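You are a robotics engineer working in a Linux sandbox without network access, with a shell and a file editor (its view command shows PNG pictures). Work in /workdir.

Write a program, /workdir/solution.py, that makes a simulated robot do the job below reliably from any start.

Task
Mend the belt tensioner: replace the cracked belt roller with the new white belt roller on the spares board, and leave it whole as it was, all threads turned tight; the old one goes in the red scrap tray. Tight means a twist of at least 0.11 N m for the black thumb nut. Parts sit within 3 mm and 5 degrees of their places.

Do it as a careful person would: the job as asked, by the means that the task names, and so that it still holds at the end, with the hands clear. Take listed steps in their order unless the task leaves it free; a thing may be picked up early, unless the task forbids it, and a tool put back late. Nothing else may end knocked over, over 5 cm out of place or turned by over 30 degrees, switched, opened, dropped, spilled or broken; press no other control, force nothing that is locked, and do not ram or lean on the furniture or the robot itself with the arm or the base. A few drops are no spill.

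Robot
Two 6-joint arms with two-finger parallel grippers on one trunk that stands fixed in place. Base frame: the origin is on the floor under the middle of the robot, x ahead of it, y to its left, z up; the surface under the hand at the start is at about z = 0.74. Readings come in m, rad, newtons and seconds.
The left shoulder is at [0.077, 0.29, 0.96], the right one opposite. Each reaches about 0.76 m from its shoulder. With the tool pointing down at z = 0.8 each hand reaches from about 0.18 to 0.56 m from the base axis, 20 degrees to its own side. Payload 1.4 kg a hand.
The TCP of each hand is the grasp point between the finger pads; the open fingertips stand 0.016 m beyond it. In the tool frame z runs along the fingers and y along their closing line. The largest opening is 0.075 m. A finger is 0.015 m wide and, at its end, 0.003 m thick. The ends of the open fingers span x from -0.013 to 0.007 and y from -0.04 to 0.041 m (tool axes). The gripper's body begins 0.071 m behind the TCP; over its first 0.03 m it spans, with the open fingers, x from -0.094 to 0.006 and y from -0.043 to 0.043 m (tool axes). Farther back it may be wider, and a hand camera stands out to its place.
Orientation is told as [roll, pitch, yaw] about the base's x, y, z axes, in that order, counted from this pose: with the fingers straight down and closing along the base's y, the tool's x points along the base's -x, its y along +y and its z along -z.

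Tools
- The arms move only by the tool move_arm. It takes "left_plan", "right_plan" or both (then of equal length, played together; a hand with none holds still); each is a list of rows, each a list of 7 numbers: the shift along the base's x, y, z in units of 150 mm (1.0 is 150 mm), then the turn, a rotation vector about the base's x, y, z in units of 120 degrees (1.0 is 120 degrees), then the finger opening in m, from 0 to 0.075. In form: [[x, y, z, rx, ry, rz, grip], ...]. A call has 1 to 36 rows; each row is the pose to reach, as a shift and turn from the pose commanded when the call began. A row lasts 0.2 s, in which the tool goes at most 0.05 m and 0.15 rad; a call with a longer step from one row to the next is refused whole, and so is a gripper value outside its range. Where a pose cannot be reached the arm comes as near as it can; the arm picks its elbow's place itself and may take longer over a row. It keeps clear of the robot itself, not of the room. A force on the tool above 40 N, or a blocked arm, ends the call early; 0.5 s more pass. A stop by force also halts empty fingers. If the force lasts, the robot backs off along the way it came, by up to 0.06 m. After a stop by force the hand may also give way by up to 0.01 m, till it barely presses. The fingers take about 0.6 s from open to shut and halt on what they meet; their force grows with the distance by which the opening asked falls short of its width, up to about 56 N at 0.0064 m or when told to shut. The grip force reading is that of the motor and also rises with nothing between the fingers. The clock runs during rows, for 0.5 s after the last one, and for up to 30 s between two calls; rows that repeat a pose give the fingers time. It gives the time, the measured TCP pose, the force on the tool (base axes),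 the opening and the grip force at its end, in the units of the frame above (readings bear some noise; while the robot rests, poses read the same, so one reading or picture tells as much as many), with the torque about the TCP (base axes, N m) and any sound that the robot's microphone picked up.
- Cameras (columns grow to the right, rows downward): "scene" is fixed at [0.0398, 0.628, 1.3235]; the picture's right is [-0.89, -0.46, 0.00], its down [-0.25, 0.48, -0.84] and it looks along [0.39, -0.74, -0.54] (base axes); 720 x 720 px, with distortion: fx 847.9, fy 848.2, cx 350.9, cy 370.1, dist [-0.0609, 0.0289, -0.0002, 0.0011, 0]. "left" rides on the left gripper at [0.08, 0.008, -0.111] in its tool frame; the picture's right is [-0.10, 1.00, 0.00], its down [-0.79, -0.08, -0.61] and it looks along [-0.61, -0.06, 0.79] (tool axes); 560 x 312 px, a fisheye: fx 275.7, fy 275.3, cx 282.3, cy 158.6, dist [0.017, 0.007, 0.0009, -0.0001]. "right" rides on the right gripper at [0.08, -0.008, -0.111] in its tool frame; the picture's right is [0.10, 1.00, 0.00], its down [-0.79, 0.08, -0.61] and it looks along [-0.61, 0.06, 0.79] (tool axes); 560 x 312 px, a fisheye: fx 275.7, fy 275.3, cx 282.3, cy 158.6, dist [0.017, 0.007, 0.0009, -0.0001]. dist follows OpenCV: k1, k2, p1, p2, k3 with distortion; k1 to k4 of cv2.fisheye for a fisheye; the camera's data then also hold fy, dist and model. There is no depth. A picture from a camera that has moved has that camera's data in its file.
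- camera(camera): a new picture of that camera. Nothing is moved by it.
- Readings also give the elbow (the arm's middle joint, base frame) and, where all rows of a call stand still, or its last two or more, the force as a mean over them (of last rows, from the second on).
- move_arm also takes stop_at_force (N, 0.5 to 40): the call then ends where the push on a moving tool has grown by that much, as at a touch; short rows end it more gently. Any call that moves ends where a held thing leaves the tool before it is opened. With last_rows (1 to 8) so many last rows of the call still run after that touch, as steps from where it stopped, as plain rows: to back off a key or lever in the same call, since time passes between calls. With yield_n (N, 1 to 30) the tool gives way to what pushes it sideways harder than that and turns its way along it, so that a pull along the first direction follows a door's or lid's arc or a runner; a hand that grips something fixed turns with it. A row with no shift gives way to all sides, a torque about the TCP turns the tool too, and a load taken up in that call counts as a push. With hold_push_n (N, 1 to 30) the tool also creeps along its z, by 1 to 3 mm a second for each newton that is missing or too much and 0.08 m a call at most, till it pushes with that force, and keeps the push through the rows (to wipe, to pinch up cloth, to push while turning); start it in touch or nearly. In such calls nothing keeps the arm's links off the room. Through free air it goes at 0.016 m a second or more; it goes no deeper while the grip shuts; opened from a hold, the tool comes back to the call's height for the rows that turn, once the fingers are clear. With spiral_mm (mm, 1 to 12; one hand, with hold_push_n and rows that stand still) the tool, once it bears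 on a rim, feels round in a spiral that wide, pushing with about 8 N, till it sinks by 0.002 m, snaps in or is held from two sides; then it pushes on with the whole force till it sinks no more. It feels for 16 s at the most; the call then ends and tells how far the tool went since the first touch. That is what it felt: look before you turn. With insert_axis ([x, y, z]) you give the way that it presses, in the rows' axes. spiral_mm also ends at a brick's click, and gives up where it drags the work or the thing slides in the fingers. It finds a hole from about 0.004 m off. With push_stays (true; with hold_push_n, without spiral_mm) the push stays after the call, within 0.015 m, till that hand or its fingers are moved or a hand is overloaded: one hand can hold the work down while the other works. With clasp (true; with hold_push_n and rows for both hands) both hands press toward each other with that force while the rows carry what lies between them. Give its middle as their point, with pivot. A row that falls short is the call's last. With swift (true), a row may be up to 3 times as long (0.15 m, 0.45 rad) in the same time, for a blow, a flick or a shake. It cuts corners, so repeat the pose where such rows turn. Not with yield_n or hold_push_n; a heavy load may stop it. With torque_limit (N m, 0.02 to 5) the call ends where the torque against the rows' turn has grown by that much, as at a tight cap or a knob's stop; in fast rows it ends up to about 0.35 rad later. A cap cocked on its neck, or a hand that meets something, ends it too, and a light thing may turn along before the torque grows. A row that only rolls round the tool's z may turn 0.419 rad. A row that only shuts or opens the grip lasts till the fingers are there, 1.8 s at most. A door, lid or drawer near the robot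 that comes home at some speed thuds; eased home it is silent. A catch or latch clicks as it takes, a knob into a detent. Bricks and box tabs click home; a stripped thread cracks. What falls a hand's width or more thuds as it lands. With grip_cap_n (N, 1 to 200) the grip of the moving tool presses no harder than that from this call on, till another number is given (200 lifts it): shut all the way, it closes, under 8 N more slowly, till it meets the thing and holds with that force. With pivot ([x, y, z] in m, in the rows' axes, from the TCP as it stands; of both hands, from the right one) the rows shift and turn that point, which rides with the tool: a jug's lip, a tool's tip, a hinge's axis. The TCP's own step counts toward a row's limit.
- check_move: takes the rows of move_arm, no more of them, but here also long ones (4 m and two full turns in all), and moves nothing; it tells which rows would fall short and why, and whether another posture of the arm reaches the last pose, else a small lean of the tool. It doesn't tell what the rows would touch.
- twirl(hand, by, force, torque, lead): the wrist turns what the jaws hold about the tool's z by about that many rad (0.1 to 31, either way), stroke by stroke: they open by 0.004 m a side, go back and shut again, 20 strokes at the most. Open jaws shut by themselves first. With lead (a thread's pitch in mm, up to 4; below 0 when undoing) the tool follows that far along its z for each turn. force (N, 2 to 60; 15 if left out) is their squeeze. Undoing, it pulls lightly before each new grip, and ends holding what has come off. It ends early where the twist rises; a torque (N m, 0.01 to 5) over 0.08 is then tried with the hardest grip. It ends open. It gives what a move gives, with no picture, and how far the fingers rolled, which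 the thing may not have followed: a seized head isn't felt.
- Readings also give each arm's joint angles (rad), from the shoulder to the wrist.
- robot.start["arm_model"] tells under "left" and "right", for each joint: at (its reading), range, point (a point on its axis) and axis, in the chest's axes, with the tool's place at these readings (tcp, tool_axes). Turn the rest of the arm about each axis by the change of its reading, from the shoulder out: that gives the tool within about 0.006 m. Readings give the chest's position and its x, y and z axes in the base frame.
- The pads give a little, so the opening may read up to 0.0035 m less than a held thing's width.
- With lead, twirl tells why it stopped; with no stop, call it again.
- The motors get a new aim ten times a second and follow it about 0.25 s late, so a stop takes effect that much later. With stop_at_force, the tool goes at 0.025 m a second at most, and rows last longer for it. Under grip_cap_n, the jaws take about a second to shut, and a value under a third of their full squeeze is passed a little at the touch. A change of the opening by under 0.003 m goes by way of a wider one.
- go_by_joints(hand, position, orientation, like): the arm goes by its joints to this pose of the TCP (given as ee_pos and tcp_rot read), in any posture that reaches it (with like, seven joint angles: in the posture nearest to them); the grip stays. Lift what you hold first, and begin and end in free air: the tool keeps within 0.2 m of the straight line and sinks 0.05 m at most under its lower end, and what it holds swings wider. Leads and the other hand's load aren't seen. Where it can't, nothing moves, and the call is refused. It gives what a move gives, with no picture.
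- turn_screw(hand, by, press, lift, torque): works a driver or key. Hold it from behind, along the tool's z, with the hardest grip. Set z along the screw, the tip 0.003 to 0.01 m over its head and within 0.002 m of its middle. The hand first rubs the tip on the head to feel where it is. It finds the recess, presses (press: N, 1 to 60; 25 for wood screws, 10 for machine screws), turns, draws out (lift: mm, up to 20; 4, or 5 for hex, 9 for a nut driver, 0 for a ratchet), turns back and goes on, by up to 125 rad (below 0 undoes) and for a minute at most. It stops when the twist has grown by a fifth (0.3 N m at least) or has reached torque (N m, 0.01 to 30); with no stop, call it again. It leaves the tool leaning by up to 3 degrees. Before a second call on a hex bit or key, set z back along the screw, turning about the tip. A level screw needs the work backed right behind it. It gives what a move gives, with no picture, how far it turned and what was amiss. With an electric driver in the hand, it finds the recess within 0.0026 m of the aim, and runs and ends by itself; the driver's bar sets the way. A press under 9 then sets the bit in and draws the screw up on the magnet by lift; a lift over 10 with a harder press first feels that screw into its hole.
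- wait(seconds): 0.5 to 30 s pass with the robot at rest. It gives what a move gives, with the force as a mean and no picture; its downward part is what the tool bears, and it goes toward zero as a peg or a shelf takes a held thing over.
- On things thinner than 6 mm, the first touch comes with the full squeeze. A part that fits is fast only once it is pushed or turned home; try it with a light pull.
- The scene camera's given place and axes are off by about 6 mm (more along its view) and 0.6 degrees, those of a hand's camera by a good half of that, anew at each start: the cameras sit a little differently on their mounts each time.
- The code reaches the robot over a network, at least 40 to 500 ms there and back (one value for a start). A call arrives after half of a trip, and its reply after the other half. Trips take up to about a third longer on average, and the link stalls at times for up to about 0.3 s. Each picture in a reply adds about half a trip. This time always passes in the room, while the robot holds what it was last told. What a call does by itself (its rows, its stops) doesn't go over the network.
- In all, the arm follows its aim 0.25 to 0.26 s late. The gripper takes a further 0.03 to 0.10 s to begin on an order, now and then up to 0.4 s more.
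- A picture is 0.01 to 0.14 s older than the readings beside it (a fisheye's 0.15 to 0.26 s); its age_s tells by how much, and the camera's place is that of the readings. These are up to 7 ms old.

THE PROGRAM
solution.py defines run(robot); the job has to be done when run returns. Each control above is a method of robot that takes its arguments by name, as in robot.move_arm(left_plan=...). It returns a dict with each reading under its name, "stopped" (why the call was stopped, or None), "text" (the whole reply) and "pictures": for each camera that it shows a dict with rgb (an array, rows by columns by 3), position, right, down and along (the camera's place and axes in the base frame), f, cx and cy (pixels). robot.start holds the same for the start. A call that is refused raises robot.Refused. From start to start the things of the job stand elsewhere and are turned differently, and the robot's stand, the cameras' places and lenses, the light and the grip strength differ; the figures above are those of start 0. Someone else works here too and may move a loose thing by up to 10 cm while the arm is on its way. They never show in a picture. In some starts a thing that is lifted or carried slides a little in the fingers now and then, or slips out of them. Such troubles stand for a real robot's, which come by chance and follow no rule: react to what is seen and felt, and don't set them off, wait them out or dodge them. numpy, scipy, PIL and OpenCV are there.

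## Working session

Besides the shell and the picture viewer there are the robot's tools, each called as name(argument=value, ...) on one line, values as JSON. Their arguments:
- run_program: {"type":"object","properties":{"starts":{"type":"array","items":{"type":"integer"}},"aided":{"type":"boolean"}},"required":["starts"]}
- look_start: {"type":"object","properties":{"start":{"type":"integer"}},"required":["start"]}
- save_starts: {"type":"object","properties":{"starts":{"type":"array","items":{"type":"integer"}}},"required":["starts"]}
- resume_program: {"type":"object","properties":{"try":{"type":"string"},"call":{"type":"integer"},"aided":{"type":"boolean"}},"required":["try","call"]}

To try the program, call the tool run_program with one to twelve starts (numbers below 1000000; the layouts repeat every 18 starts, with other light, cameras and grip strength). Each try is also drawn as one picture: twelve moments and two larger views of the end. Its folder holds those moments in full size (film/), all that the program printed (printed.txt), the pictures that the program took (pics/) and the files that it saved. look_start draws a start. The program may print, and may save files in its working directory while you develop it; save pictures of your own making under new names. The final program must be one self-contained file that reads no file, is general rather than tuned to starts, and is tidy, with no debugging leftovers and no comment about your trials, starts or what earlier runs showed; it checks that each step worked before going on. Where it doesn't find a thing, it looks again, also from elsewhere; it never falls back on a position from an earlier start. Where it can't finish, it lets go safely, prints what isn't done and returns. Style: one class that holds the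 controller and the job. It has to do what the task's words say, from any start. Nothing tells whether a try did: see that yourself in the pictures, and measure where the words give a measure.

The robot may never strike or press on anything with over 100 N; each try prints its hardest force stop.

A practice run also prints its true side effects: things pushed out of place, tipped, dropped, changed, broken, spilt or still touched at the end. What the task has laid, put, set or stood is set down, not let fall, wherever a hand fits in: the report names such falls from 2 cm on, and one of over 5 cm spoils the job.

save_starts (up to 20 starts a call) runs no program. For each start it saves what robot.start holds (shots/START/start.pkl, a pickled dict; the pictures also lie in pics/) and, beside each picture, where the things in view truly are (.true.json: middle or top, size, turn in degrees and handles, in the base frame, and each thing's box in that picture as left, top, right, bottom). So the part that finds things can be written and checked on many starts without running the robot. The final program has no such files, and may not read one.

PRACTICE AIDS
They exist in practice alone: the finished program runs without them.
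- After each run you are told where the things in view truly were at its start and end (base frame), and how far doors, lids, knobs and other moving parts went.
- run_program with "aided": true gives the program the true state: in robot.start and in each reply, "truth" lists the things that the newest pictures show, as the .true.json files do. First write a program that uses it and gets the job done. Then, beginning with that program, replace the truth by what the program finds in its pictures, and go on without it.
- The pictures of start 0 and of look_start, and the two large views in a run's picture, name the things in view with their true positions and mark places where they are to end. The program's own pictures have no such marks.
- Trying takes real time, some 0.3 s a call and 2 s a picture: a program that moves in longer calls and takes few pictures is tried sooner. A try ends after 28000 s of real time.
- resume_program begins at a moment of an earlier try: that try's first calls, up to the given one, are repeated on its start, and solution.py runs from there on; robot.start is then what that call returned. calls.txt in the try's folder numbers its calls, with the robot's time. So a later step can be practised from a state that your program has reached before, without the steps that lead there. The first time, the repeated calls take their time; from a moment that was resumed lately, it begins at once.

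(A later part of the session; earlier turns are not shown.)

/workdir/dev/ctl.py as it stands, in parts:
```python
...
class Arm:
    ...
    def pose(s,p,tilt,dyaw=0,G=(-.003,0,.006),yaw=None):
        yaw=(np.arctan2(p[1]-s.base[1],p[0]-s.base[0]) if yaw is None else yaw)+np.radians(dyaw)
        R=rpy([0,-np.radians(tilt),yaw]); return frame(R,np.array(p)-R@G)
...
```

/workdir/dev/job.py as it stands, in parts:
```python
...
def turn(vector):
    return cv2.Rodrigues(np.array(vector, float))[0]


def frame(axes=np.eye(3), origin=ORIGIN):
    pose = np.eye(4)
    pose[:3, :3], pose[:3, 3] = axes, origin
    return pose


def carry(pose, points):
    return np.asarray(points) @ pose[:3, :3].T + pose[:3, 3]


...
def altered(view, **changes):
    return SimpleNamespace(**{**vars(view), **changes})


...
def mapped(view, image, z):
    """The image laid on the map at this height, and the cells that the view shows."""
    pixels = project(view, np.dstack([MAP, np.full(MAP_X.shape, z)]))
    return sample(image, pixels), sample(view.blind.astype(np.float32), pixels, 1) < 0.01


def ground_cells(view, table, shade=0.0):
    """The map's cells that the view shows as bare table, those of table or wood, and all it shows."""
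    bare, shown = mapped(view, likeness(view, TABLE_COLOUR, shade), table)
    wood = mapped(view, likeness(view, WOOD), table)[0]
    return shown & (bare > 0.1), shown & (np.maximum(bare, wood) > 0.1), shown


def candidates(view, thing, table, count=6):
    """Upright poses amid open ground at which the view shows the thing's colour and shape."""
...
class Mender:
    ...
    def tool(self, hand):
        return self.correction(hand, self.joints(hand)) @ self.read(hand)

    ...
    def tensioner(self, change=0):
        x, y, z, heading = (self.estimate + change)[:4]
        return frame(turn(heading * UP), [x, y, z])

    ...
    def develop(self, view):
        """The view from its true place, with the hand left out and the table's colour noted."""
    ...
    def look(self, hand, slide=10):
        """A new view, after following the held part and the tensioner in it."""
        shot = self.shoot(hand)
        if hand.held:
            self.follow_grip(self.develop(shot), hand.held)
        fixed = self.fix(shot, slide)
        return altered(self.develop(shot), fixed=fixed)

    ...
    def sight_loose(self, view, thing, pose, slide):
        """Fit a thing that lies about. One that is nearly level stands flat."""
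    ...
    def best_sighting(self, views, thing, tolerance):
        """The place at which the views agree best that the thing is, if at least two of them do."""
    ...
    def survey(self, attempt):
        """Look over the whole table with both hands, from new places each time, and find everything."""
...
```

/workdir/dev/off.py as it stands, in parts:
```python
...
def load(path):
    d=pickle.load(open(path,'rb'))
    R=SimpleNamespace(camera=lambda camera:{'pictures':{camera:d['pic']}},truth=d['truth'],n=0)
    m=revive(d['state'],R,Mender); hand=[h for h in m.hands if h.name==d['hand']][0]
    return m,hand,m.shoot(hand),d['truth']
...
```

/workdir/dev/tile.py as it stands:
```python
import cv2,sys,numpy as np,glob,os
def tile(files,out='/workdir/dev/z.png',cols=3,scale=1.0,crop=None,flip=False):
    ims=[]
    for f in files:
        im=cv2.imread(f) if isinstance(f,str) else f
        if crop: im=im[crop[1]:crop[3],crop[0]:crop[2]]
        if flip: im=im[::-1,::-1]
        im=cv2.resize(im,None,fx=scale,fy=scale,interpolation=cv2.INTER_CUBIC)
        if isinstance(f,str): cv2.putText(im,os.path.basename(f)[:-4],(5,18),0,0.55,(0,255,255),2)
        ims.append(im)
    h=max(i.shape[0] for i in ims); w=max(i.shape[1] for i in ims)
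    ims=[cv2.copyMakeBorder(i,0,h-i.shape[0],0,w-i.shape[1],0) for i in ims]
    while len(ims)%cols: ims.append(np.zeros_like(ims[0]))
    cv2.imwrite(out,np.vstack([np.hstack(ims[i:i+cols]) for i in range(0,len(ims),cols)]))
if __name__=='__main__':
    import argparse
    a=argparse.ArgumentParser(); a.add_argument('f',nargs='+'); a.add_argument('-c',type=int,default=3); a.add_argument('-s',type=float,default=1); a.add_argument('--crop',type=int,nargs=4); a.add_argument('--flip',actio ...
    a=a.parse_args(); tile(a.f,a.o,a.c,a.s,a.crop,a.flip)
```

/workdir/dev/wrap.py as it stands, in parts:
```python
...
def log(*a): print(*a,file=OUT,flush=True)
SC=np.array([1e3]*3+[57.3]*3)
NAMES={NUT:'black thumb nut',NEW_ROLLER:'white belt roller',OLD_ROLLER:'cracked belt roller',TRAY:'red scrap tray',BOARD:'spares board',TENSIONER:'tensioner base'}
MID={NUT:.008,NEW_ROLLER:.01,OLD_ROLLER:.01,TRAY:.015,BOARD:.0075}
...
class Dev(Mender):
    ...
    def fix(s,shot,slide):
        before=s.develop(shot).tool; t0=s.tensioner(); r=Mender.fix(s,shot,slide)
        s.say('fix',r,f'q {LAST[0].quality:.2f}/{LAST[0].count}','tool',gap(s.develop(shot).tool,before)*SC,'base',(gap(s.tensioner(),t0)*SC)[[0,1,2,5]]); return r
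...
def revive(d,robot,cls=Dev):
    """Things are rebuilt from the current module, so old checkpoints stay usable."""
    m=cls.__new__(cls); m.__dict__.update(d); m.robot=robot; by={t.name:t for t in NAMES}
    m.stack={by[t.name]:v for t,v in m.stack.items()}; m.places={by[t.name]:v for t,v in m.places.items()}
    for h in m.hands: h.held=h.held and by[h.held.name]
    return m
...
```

```bash
cd /workdir && awk '$1>=132 && $1<=148' runs/019_start2345/log.txt | grep -v free_spot | sed -E 's/ +/ /g' | cut -c1-170; python3 dev/off.py 19/2345:134,136,138,140,142,148 -z 0.6 -c 3
```

```text
 132 314 grip q 1.00/28 [-0. 0. 0.1 -0.1 -0.2 0. ]
 132 314 fix True q 0.99/135 tool [ 1.1 1.8 -1.4 0. 0.2 -0. ] base [ 0. -0.3 -0. -0.1]
 132 314 held thumb nut est rel post [-0.3 1.4 79.5] err [0.2 0. 0.5] true rel post [-0.3 1.4 79. ] tilt 1/2
 132 314 > set_aside left
 133 320 . l 18 at [-140. -59.7 107.3] lag [-0.3 -3.1 -2.7] F [-1.0, -0.3, 2.5] Tz 0.07 w 24.6 23.2 
 134 320 grip q 1.00/28 [-0. 0. 0.2 -0. 0. 0. ]
 134 320 fix True q 0.68/120 tool [-1.1 0.2 -0.2 0. 0.1 0. ] base [-0.1 0.1 -0. 0. ]
 134 320 held thumb nut est rel post [-140.7 -59.6 92.3] err [-1.6 0.6 0.3] true rel post [-139.3 -59.6 92. ] tilt 0/1
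 135 326 . l 14 at [ 59.6 118.9 107. ] lag [ 0.1 -1.9 -2.3] F [0.9, -0.3, 2.3] Tz -0.06 w 24.6 23.4 
 136 326 grip q 0.97/28 [-0.1 -0. 0.1 -0. 0. 0. ]
 136 326 fix False q 0.99/53 tool [0. 0. 0. 0. 0. 0.] base [0. 0. 0. 0.]
 136 326 held thumb nut est rel post [ 59.9 119. 92.3] err [ 0.7 0.4 -1.7] true rel post [ 59.7 118.4 94. ] tilt 0/0
 137 331 . l 13 at [-160.3 141.3 104.7] lag [ 0. -3.8 0. ] F [0.2, 0.9, 3.2] Tz 0.07 w 24.6 23.3 
 138 331 grip q 1.00/28 [-0. -0. 0.1 -0.1 -0.1 0. ]
 138 331 fix True q 1.00/86 tool [-0.8 0.4 0.8 -0.1 -0.3 0.1] base [-0.2 0.3 -0.3 -0. ]
 138 331 held thumb nut est rel post [-160.5 141.2 90.9] err [ 1.3 1.4 -1.1] true rel post [-161.3 140.4 92. ] tilt 0/0
 139 336 . l 10 at [-202.5 19.7 104.5] lag [ 2.3 -2.4 0.2] F [0.0, -0.4, 2.6] Tz -0.06 w 24.6 23.0 
 140 336 grip q 1.00/28 [-0.1 0. 0.1 0. -0.1 -0. ]
 140 336 fix True q 0.94/140 tool [-1.2 0.2 0.3 0.1 0.1 0.1] base [ 0.1 -0.2 -0.2 0.1]
 140 336 held thumb nut est rel post [-203.7 19.6 90.1] err [-1.2 2.2 0.1] true rel post [-202.3 18.4 90. ] tilt 0/1
 140 336 > put_down left <[300. 40. 741.9] 0> -0.524
 141 340 . l 15 at [-198.6 16.2 36. ] lag [ 0.5 -1.1 -0.8] F [-1.2, -0.2, 2.7] Tz -0.02 w 24.6 23.8 
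 142 340 grip q 1.00/28 [-0. -0. 0. -0. -0.2 0. ]
 142 340 fix True q 0.76/101 tool [-0.5 -0.1 0.2 0. 0. 0. ] base [ 0. 0.1 -0.1 0. ]
 142 340 held thumb nut est rel post [-199. 15.4 21.3] err [-1.6 1.1 -0.7] true rel post [-197.3 15.4 22. ] tilt 1/1
 143 343 . l 6 at [-200.9 17.8 21.3] lag [ 0.9 -1.3 -2. ] F [-0.2, -0.4, 3.0] Tz 0.01 w 24.6 23.9 
 144 344 . l 5 {'hold_push_n': 3} at [-200.8 17.7 14.2] lag [ 0.9 -1.3 5. ] F [-0.5, 0.8, 3.7] Tz 0.02 w 24.6 23.6 
 145 346 . l 6 {'stop_at_force': 0.5} at [-200.6 17.8 14.3] lag [0. 0. 0.] F [1.2, -1.3, 0.1] Tz 0.01 w 24.6 24.0 stopped in row 3 (left hand): the force on the tool chan
 146 347 . l 1 at [-200.6 17.7 14.3] lag [0. 0.1 0. ] F [0.2, 0.0, 0.8] Tz 0.01 w 41.5 0.1 
 147 349 . l 7 at [-200.7 17.6 47.6] lag [0.1 0.1 1.6] F [1.0, -1.0, -4.1] Tz 0.02 w 41.5 0.1 
 148 349 fix True q 0.76/130 tool [-0.2 1.1 -0.4 0. 0. 0.1] base [ 0.2 0.1 -0.1 0.1]
 148 349 locate thumb nut q 0.26/48 z 0.8 err [-150.9 -30. -63.2] true rel post [-55.3 52.4 64. ] tilt 0/0
 148 349 !!! Setback the thumb nut is not where it was
 148 349 > let_go
 148 349 >>> survey 1
```

View /workdir/dev/z.png

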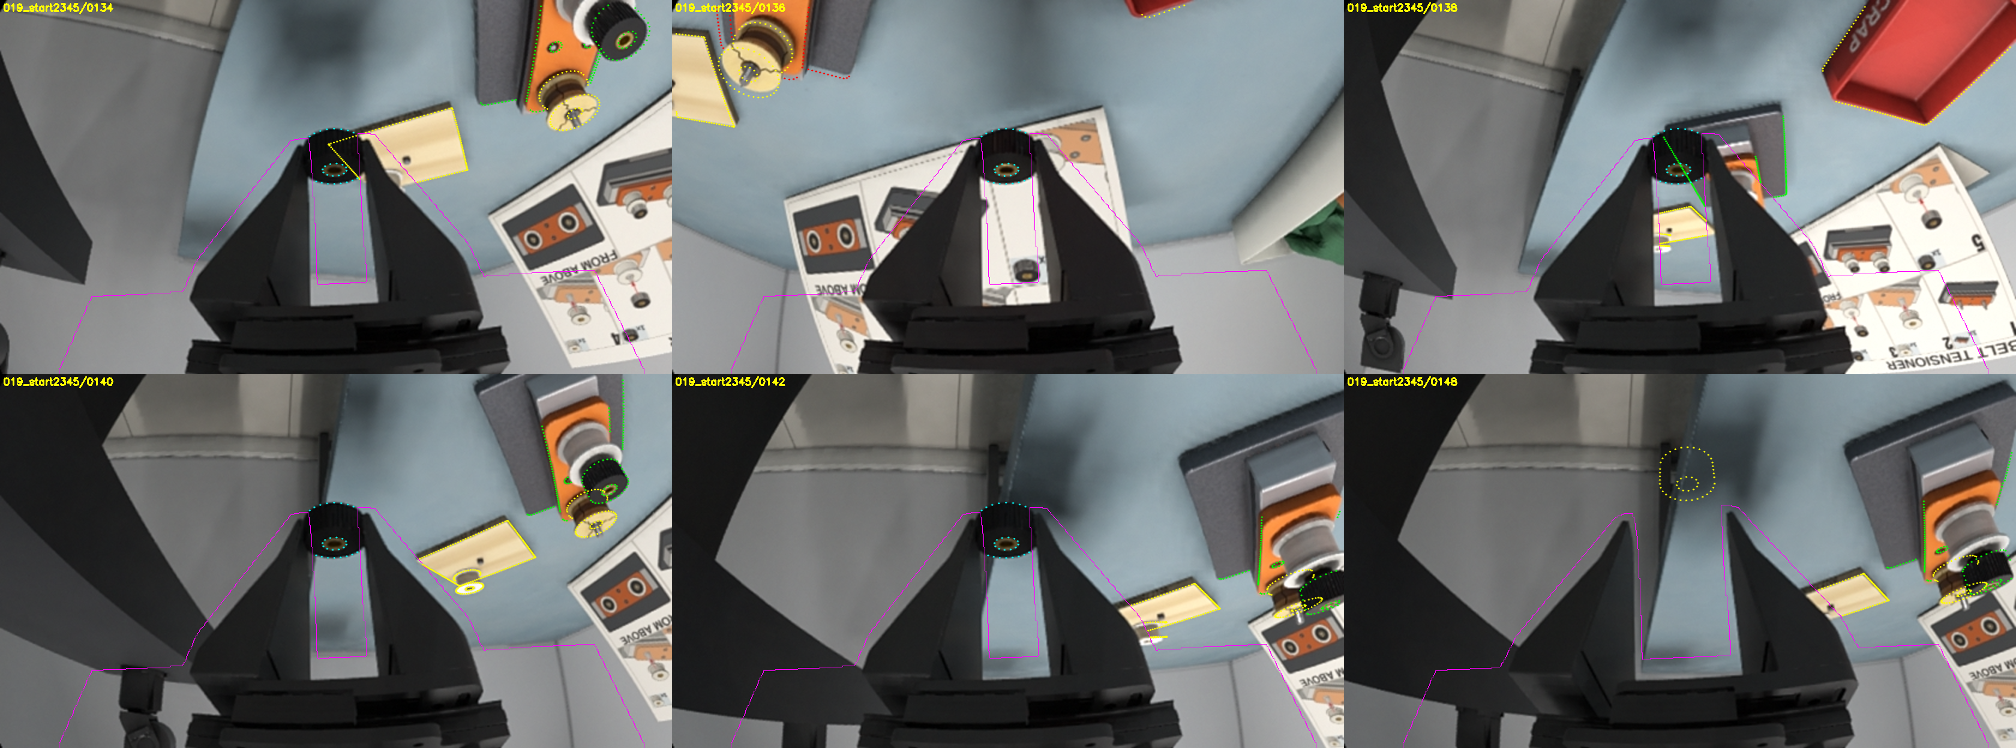

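```bash
cd /workdir/dev && cat > t4.py <<'E'
from off import *
ims=[]
def mapim(cells): return cv2.resize((cells[::-1,::-1]*255).astype(np.uint8),None,fx=1,fy=1)
for n in (134,136,138,140):
    m,h,shot,tr=load(f'/workdir/runs/019_start2345/v/{n:04d}.pkl'); v=m.look(h)
    rgb,shown=mapped(v,v.rgb,m.table); bare=ground_cells(v,m.table,SHADE)[0]
    im=(rgb*shown[...,None]).clip(0,255).astype(np.uint8)[::-1,::-1,::-1].copy()
    im2=im.copy(); im2[bare[::-1,::-1],1]=255; ims+=[np.vstack([im,im2])[:,60:420]]
    p=m.tool(h)@h.grip; near=shown&(norm(MAP-p[:2,3],axis=2)<.02); c=np.median(rgb[near],0)
    print(n,v.table,c,np.log((c+8)/(v.table+8))*100,np.log((c)/(v.table))*100)
ims.append(np.vstack([np.repeat(mapim(m.bare)[...,None],3,2)]*2)[:,60:420])
cv2.imwrite('z.png',np.hstack(ims))
E
python3 t4.py
```

```text
134 [112.9 117.  115.5] [60.4 69.1 72.7] [-57.  -48.3 -42.6] [-62.6 -52.7 -46.3]
136 [152.  156.4 150.9] [ 95.4 107.3 111.9] [-43.6 -35.5 -28.2] [-46.6 -37.7 -29.9]
138 [123.5 122.2 122.4] [67.9 78.3 83.1] [-55.  -41.1 -35.9] [-59.8 -44.5 -38.8]
140 [126.  134.8 137.1] [57.7 60.4 57.7] [-71.4 -73.6 -79.2] [-78.2 -80.3 -86.6]
```

View /workdir/dev/z.png

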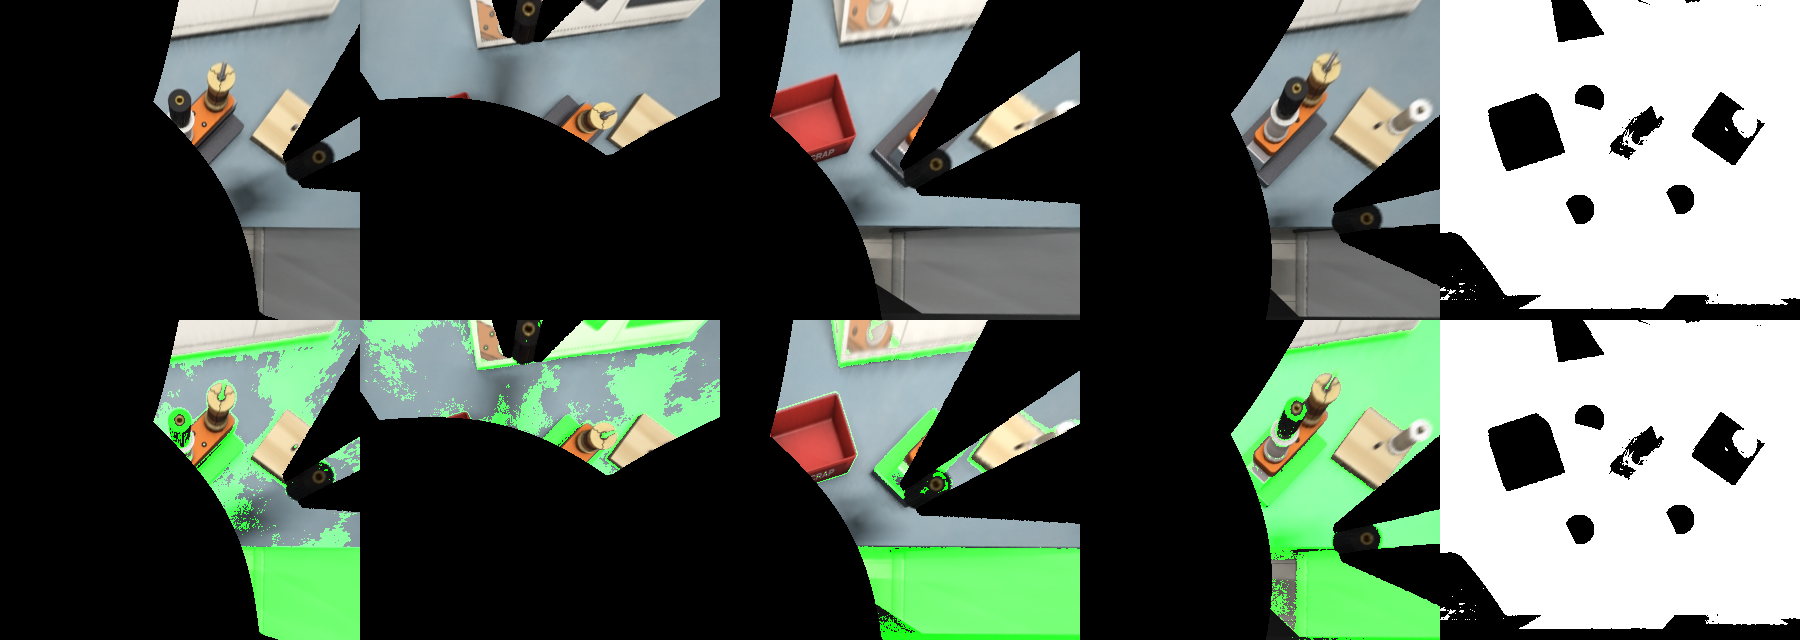

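```bash
cd /workdir && for s in 1021:152:154 3577:145:147 5903:196:199 7001:186:189 777777:166:170; do IFS=: read k a b <<< "$s"; echo == $k; awk -v a=$a -v b=$b '$1>=a && $1<=b' runs/019_start$k/log.txt | grep "locate\|fix" | sed -E 's/ +/ /g' | cut -c1-150; done; python3 dev/off.py 19/1021:154 19/3577:147 19/5903:199 19/7001:189 19/777777:168,170 -z 0.6 -c 3
```

```text
== 1021
 154 366 fix True q 0.99/85 tool [ 0.9 -0.8 -0.3 -0.1 -0.1 0. ] base [-0. -0.1 -0. 0. ]
 154 366 locate white roller q 0.13/64 z -0.1 err [-5.3 22.5 -0.1] true rel post [126.7 -7.4 0. ] tilt 0/0
== 3577
 145 336 fix True q 1.00/149 tool [-1.7 -0.4 -1. 0. 0. -0. ] base [-0. 0.2 0.1 0. ]
 147 340 fix False q 1.00/57 tool [0. 0. 0. 0. 0. 0.] base [0. 0. 0. 0.]
 147 340 locate scrap tray q 0.48/87 z -5.2 err [ 1.7 16.9 -5.2] true rel post [110.4 218.4 0. ] tilt 0/0
== 5903
 197 511 fix True q 0.99/148 tool [ 2.3 -1.3 0.7 -0. -0.1 -0. ] base [0. 0.2 0. 0. ]
 197 511 locate thumb nut q 1.00/48 z -1.4 err [ 0.7 -0. -1.4] true rel post [104.8 -48.3 0. ] tilt 0/0
 199 515 fix True q 0.80/134 tool [ 1.8 -1.2 0.3 0. 0. -0. ] base [-0.1 -0.1 0.4 0. ]
 199 515 locate thumb nut q 0.19/48 z -2.2 err [-29.5 -79.5 -2.2] true rel post [133.8 31.7 0. ] tilt 0/0
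== 7001
 187 412 fix True q 0.99/142 tool [ 1.9 -1.7 0.5 -0.1 -0.1 0. ] base [ 0.2 0.1 -0.1 0.1]
 187 412 locate thumb nut q 1.00/48 z -1.5 err [-0.1 0.5 -1.5] true rel post [110.2 -31.1 0. ] tilt 0/0
 189 415 fix True q 0.83/131 tool [ 2. -1.2 -0.1 0.1 -0. 0. ] base [-0.1 -0. 0.4 -0. ]
 189 415 locate thumb nut q 0.17/48 z -1.8 err [-32.8 -56.8 -1.8] true rel post [139.2 28.9 0. ] tilt 0/0
== 777777
 168 385 fix True q 1.00/74 tool [ 0.5 0.1 1.2 0.1 -0.2 0. ] base [-0.2 0.3 0.1 -0. ]
 168 385 locate white roller q 1.00/67 z 4.1 err [-1.3 0.8 -1.4] true rel post [ 75.4 -128.6 5. ] tilt 18/19
 170 389 fix False q 1.00/49 tool [0. 0. 0. 0. 0. 0.] base [0. 0. 0. 0.]
 170 389 locate white roller q 0.12/70 z 4.8 err [-27.9 -93.2 3.7] true rel post [101.4 -32.6 0. ] tilt 27/0
```

View /workdir/dev/z.png

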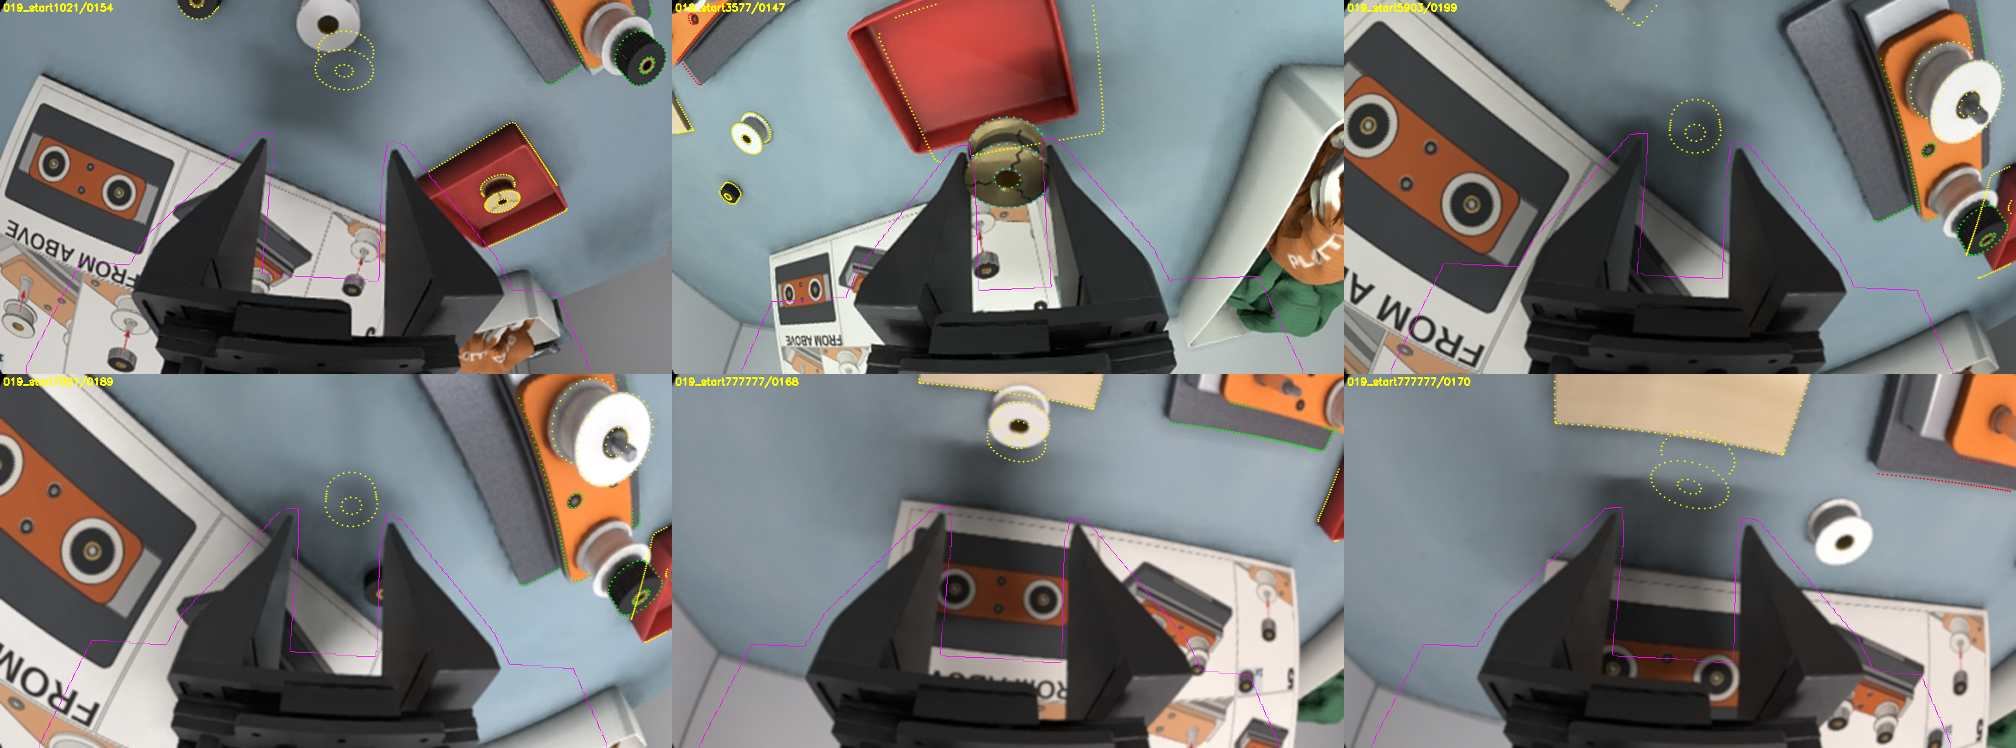

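```bash
cd /workdir/dev && cat > t5.py <<'E'
from off import *
import re
for d in sorted(glob.glob('/workdir/runs/01[69]_start*')):
    cks=sorted(glob.glob(d+'/ck_*')); a=[c for c in cks if 'remove' in c][0]; b=[c for c in cks if 'scrap' in c][0]
    ma,mb=(revive(pickle.load(open(c,'rb'))[1],None,Mender) for c in (a,b))
    tr={}
    for p in sorted(glob.glob(d+'/v/00[012]*.pkl')):
        for t in pickle.load(open(p,'rb'))['truth']:
            if 'centre' in t and (t['centre'][2]<.78): tr[t['name']]=t
    t=tr['tensioner base']; tb=frame(turn([0,0,t['yaw']*DEG]),[*t['centre'][:2],.74])
    o=f"{d.split('/')[-1][2:]:15} base0 {(gap(ma.tensioner(),tb)*SC)[[0,1,5]].round()} base1 {(gap(mb.tensioner(),tb)*SC)[[0,1,5]].round()} rel:"
    for th in (TRAY,NEW_ROLLER): o+=f" {(((tb@inv(ma.tensioner())@ma.places[th])[:3,3]+MID[th]*UP-tr[NAMES[th]]['centre'])*1e3).round()}"
    print(o)
E
python3 t5.py
```

```text
6_start1        base0 [-6. -2. -0.] base1 [-6. -3.  1.] rel: [ 4. 10. -4.] [10.  2.  0.]
6_start10       base0 [11. -5. -0.] base1 [10. -5. -0.] rel: [ 4. -2. -4.] [  2. -15.  -9.]
6_start11       base0 [-4. -1. -0.] base1 [-5. -0.  0.] rel: [ 5.  6. -2.] [5. 5. 3.]
6_start12       base0 [-5.  9.  1.] base1 [-6.  9.  1.] rel: [-3. -2. -3.] [ 2. -1.  2.]
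6_start13       base0 [  3. -10.  -2.] base1 [ 6. -8. -2.] rel: [ 9. 17. -6.] [-0.  2.  3.]
6_start2        base0 [ 6. -8. -1.] base1 [ 5. -9. -2.] rel: [ 0. 11. -7.] [ 9. -5. -8.]
6_start3        base0 [11. -4. -1.] base1 [11. -5. -1.] rel: [ 2. 16. -4.] [2. 5. 2.]
6_start4        base0 [ 4.  2. -0.] base1 [ 6. -1. -0.] rel: [  8.   3. -11.] [-4. -3.  1.]
6_start5        base0 [11.  0. -0.] base1 [11.  1.  0.] rel: [ 0.  9. -2.] [  7. -10.  -8.]
6_start6        base0 [11.  1. -0.] base1 [10.  0. -0.] rel: [ 3. 10. -6.] [-1. -6. -3.]
6_start7        base0 [-9.  8.  2.] base1 [-11.   7.   2.] rel: [ 1. -2.  1.] [-22. -31.  -8.]
6_start9        base0 [ -1. -10.  -1.] base1 [-1. -9. -1.] rel: [4. 8. 2.] [8. 5. 0.]
9_start1021     base0 [ 4. -9. -2.] base1 [  4. -10.  -2.] rel: [ 9. 13. -4.] [15. 26.  2.]
9_start14       base0 [-2.  4.  1.] base1 [-2.  3.  1.] rel: [ 4. -3. -5.] [-7.  1. -0.]
9_start16       base0 [-1. -4. -0.] base1 [-1. -4. -0.] rel: [ 4.  3. -5.] [4. 4. 2.]
9_start18333    base0 [  0. -13.  -1.] base1 [  1. -13.  -1.] rel: [4. 9. 3.] [9. 1. 2.]
9_start2345     base0 [13. -0. -0.] base1 [11.  1. -0.] rel: [-2.  7. -2.] [  9. -10.  -8.]
9_start3577     base0 [ 4. -9. -2.] base1 [ 5. -9. -0.] rel: [ 8. 24.  1.] [0. 2. 2.]
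9_start4810     base0 [ 6. -1. -0.] base1 [ 7. -2.  0.] rel: [10.  3. -8.] [ 2. -9.  2.]
9_start52044    base0 [11.  1. -1.] base1 [10.  0. -1.] rel: [ 3.  8. -4.] [10. -5. -4.]
9_start5903     base0 [-5. -3. -0.] base1 [-6. -3. -0.] rel: [ 3. 13. -7.] [11. -1. -7.]
9_start7001     base0 [-7. -2. -0.] base1 [-8. -3.  0.] rel: [5. 4. 0.] [  7. -10.  -9.]
9_start777777   base0 [-10.   2.   0.] base1 [-10.   2.   1.] rel: [ 3. -4. -4.] [ 3. -1. -2.]
9_start90210    base0 [-7.  8.  1.] base1 [-8.  8.  1.] rel: [ 4. -6. -6.] [ 4. -6.  2.]
```

```bash
cd /workdir/dev && cat > sv.py <<'E'
"""Replay a logged survey offline."""
from off import *
def replay(d,first=0,cls=Mender):
    P=sorted(glob.glob(d+'/v/*.pkl')); P=[p for p in P if int(p[-8:-4])>first]
    D=[pickle.load(open(p,'rb')) for p in P[:12]]
    m=revive(pickle.load(open(f'{d}/ck_{first:04d}_survey.pkl','rb'))[1],None,cls)
    for k,v in Mender(SimpleNamespace(start=pickle.load(open('/workdir/shots/0/start.pkl','rb')))).__dict__.items(): m.__dict__.setdefault(k,v)
    it=iter(D); truth={}
    def shoot(hand):
        x=next(it); m.reading=x['state']['reading']; hand=[h for h in m.hands if h.name==x['hand']][0]
        m.robot=SimpleNamespace(camera=lambda camera:{'pictures':{camera:x['pic']}})
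        for t in x['truth']:
            if 'centre' in t and t['centre'][2]<.78: truth[t['name']]=t
        return Mender.shoot(m,hand)
    m.shoot=shoot; m.travel=lambda *a,**k:None
    def view_post():
        s=shoot(None); m.fix(s,10); return altered(m.develop(s),fixed=True)
    m.view_post=view_post
    return m,truth
def err(m,truth,th,pose):
    t=truth['tensioner base']; tb=frame(turn([0,0,t['yaw']*DEG]),[*t['centre'][:2],.74]); T=m.tensioner()
    return ((carry(tb@inv(T)@pose,MID[th]*UP)-truth[NAMES[th]]['centre'])*1e3).round().astype(int)
E
cat > t6.py <<'E'
from sv import *
for d in sys.argv[1:]:
    m,truth=replay('/workdir/runs/'+d); keep={}
    def bs(views,thing,tol):
        if thing in (TRAY,NEW_ROLLER):
            o=''
            for n,v in enumerate(views):
                for p in candidates(v,thing,m.table):
                    s=m.sight_loose(v,thing,p,8); e=err(m,truth,thing,s.pose)
                    if s.quality>.65 and s.count>40 and norm(e)<60: o+=f" {n}:{e}q{s.quality:.2f}d{norm(v.pose[:3,3]-s.pose[:3,3]):.2f}"
            print(d,thing.name,o.replace('  ',' '))
        return Mender.best_sighting(m,views,thing,tol)
    m.best_sighting=bs; m.survey(0)
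E
python3 t6.py 019_start1021 019_start3577 016_start10
```

```text
019_start1021 scrap tray  1:[ 4 32 4]q0.72d0.43 3:[ 6 20 -1]q0.91d0.35 4:[-2 6 0]q0.82d0.35 5:[ 9 13 -4]q1.00d0.58 6:[ 5 9 -3]q1.00d0.49 8:[ 5 10 -5]q1.00d0.52 9:[15 -6 1]q1.00d0.48
019_start1021 white roller  1:[17 31 2]q1.00d0.44 2:[15 26 2]q1.00d0.57 3:[14 20 1]q1.00d0.43 6:[-1 3 2]q1.00d0.42 8:[0 0 0]q0.98d0.38 9:[ 0 0 -1]q0.98d0.37
019_start3577 scrap tray  1:[ 5 33 3]q0.96d0.43 3:[ 8 24 1]q0.93d0.34 4:[ 0 10 0]q0.81d0.34 5:[14 17 3]q0.78d0.58 8:[ 6 9 -5]q1.00d0.52 9:[15 -5 1]q1.00d0.48
019_start3577 white roller  1:[17 30 2]q1.00d0.44 2:[20 25 0]q1.00d0.57 3:[19 23 1]q1.00d0.43 5:[4 5 1]q1.00d0.48 6:[0 2 2]q1.00d0.43 8:[0 0 0]q0.97d0.38 9:[ 0 1 -1]q0.98d0.37
016_start10 scrap tray  0:[-19 22 -13]q0.73d0.43 1:[ 5 8 -1]q0.85d0.42 2:[ 4 -2 -4]q0.94d0.45 3:[1 0 2]q0.82d0.33 4:[ -5 -14  0]q0.73d0.34 6:[ 5 6 -6]q0.89d0.48
016_start10 white roller  0:[-39 36 -10]q0.99d0.51 2:[ 2 -15 -9]q0.90d0.65 3:[ 0 -12 -8]q0.80d0.50 4:[ -1 -12 -8]q0.87d0.47 5:[ 6 -1 -8]q0.97d0.43 6:[ 4 -4 -8]q0.94d0.42
```

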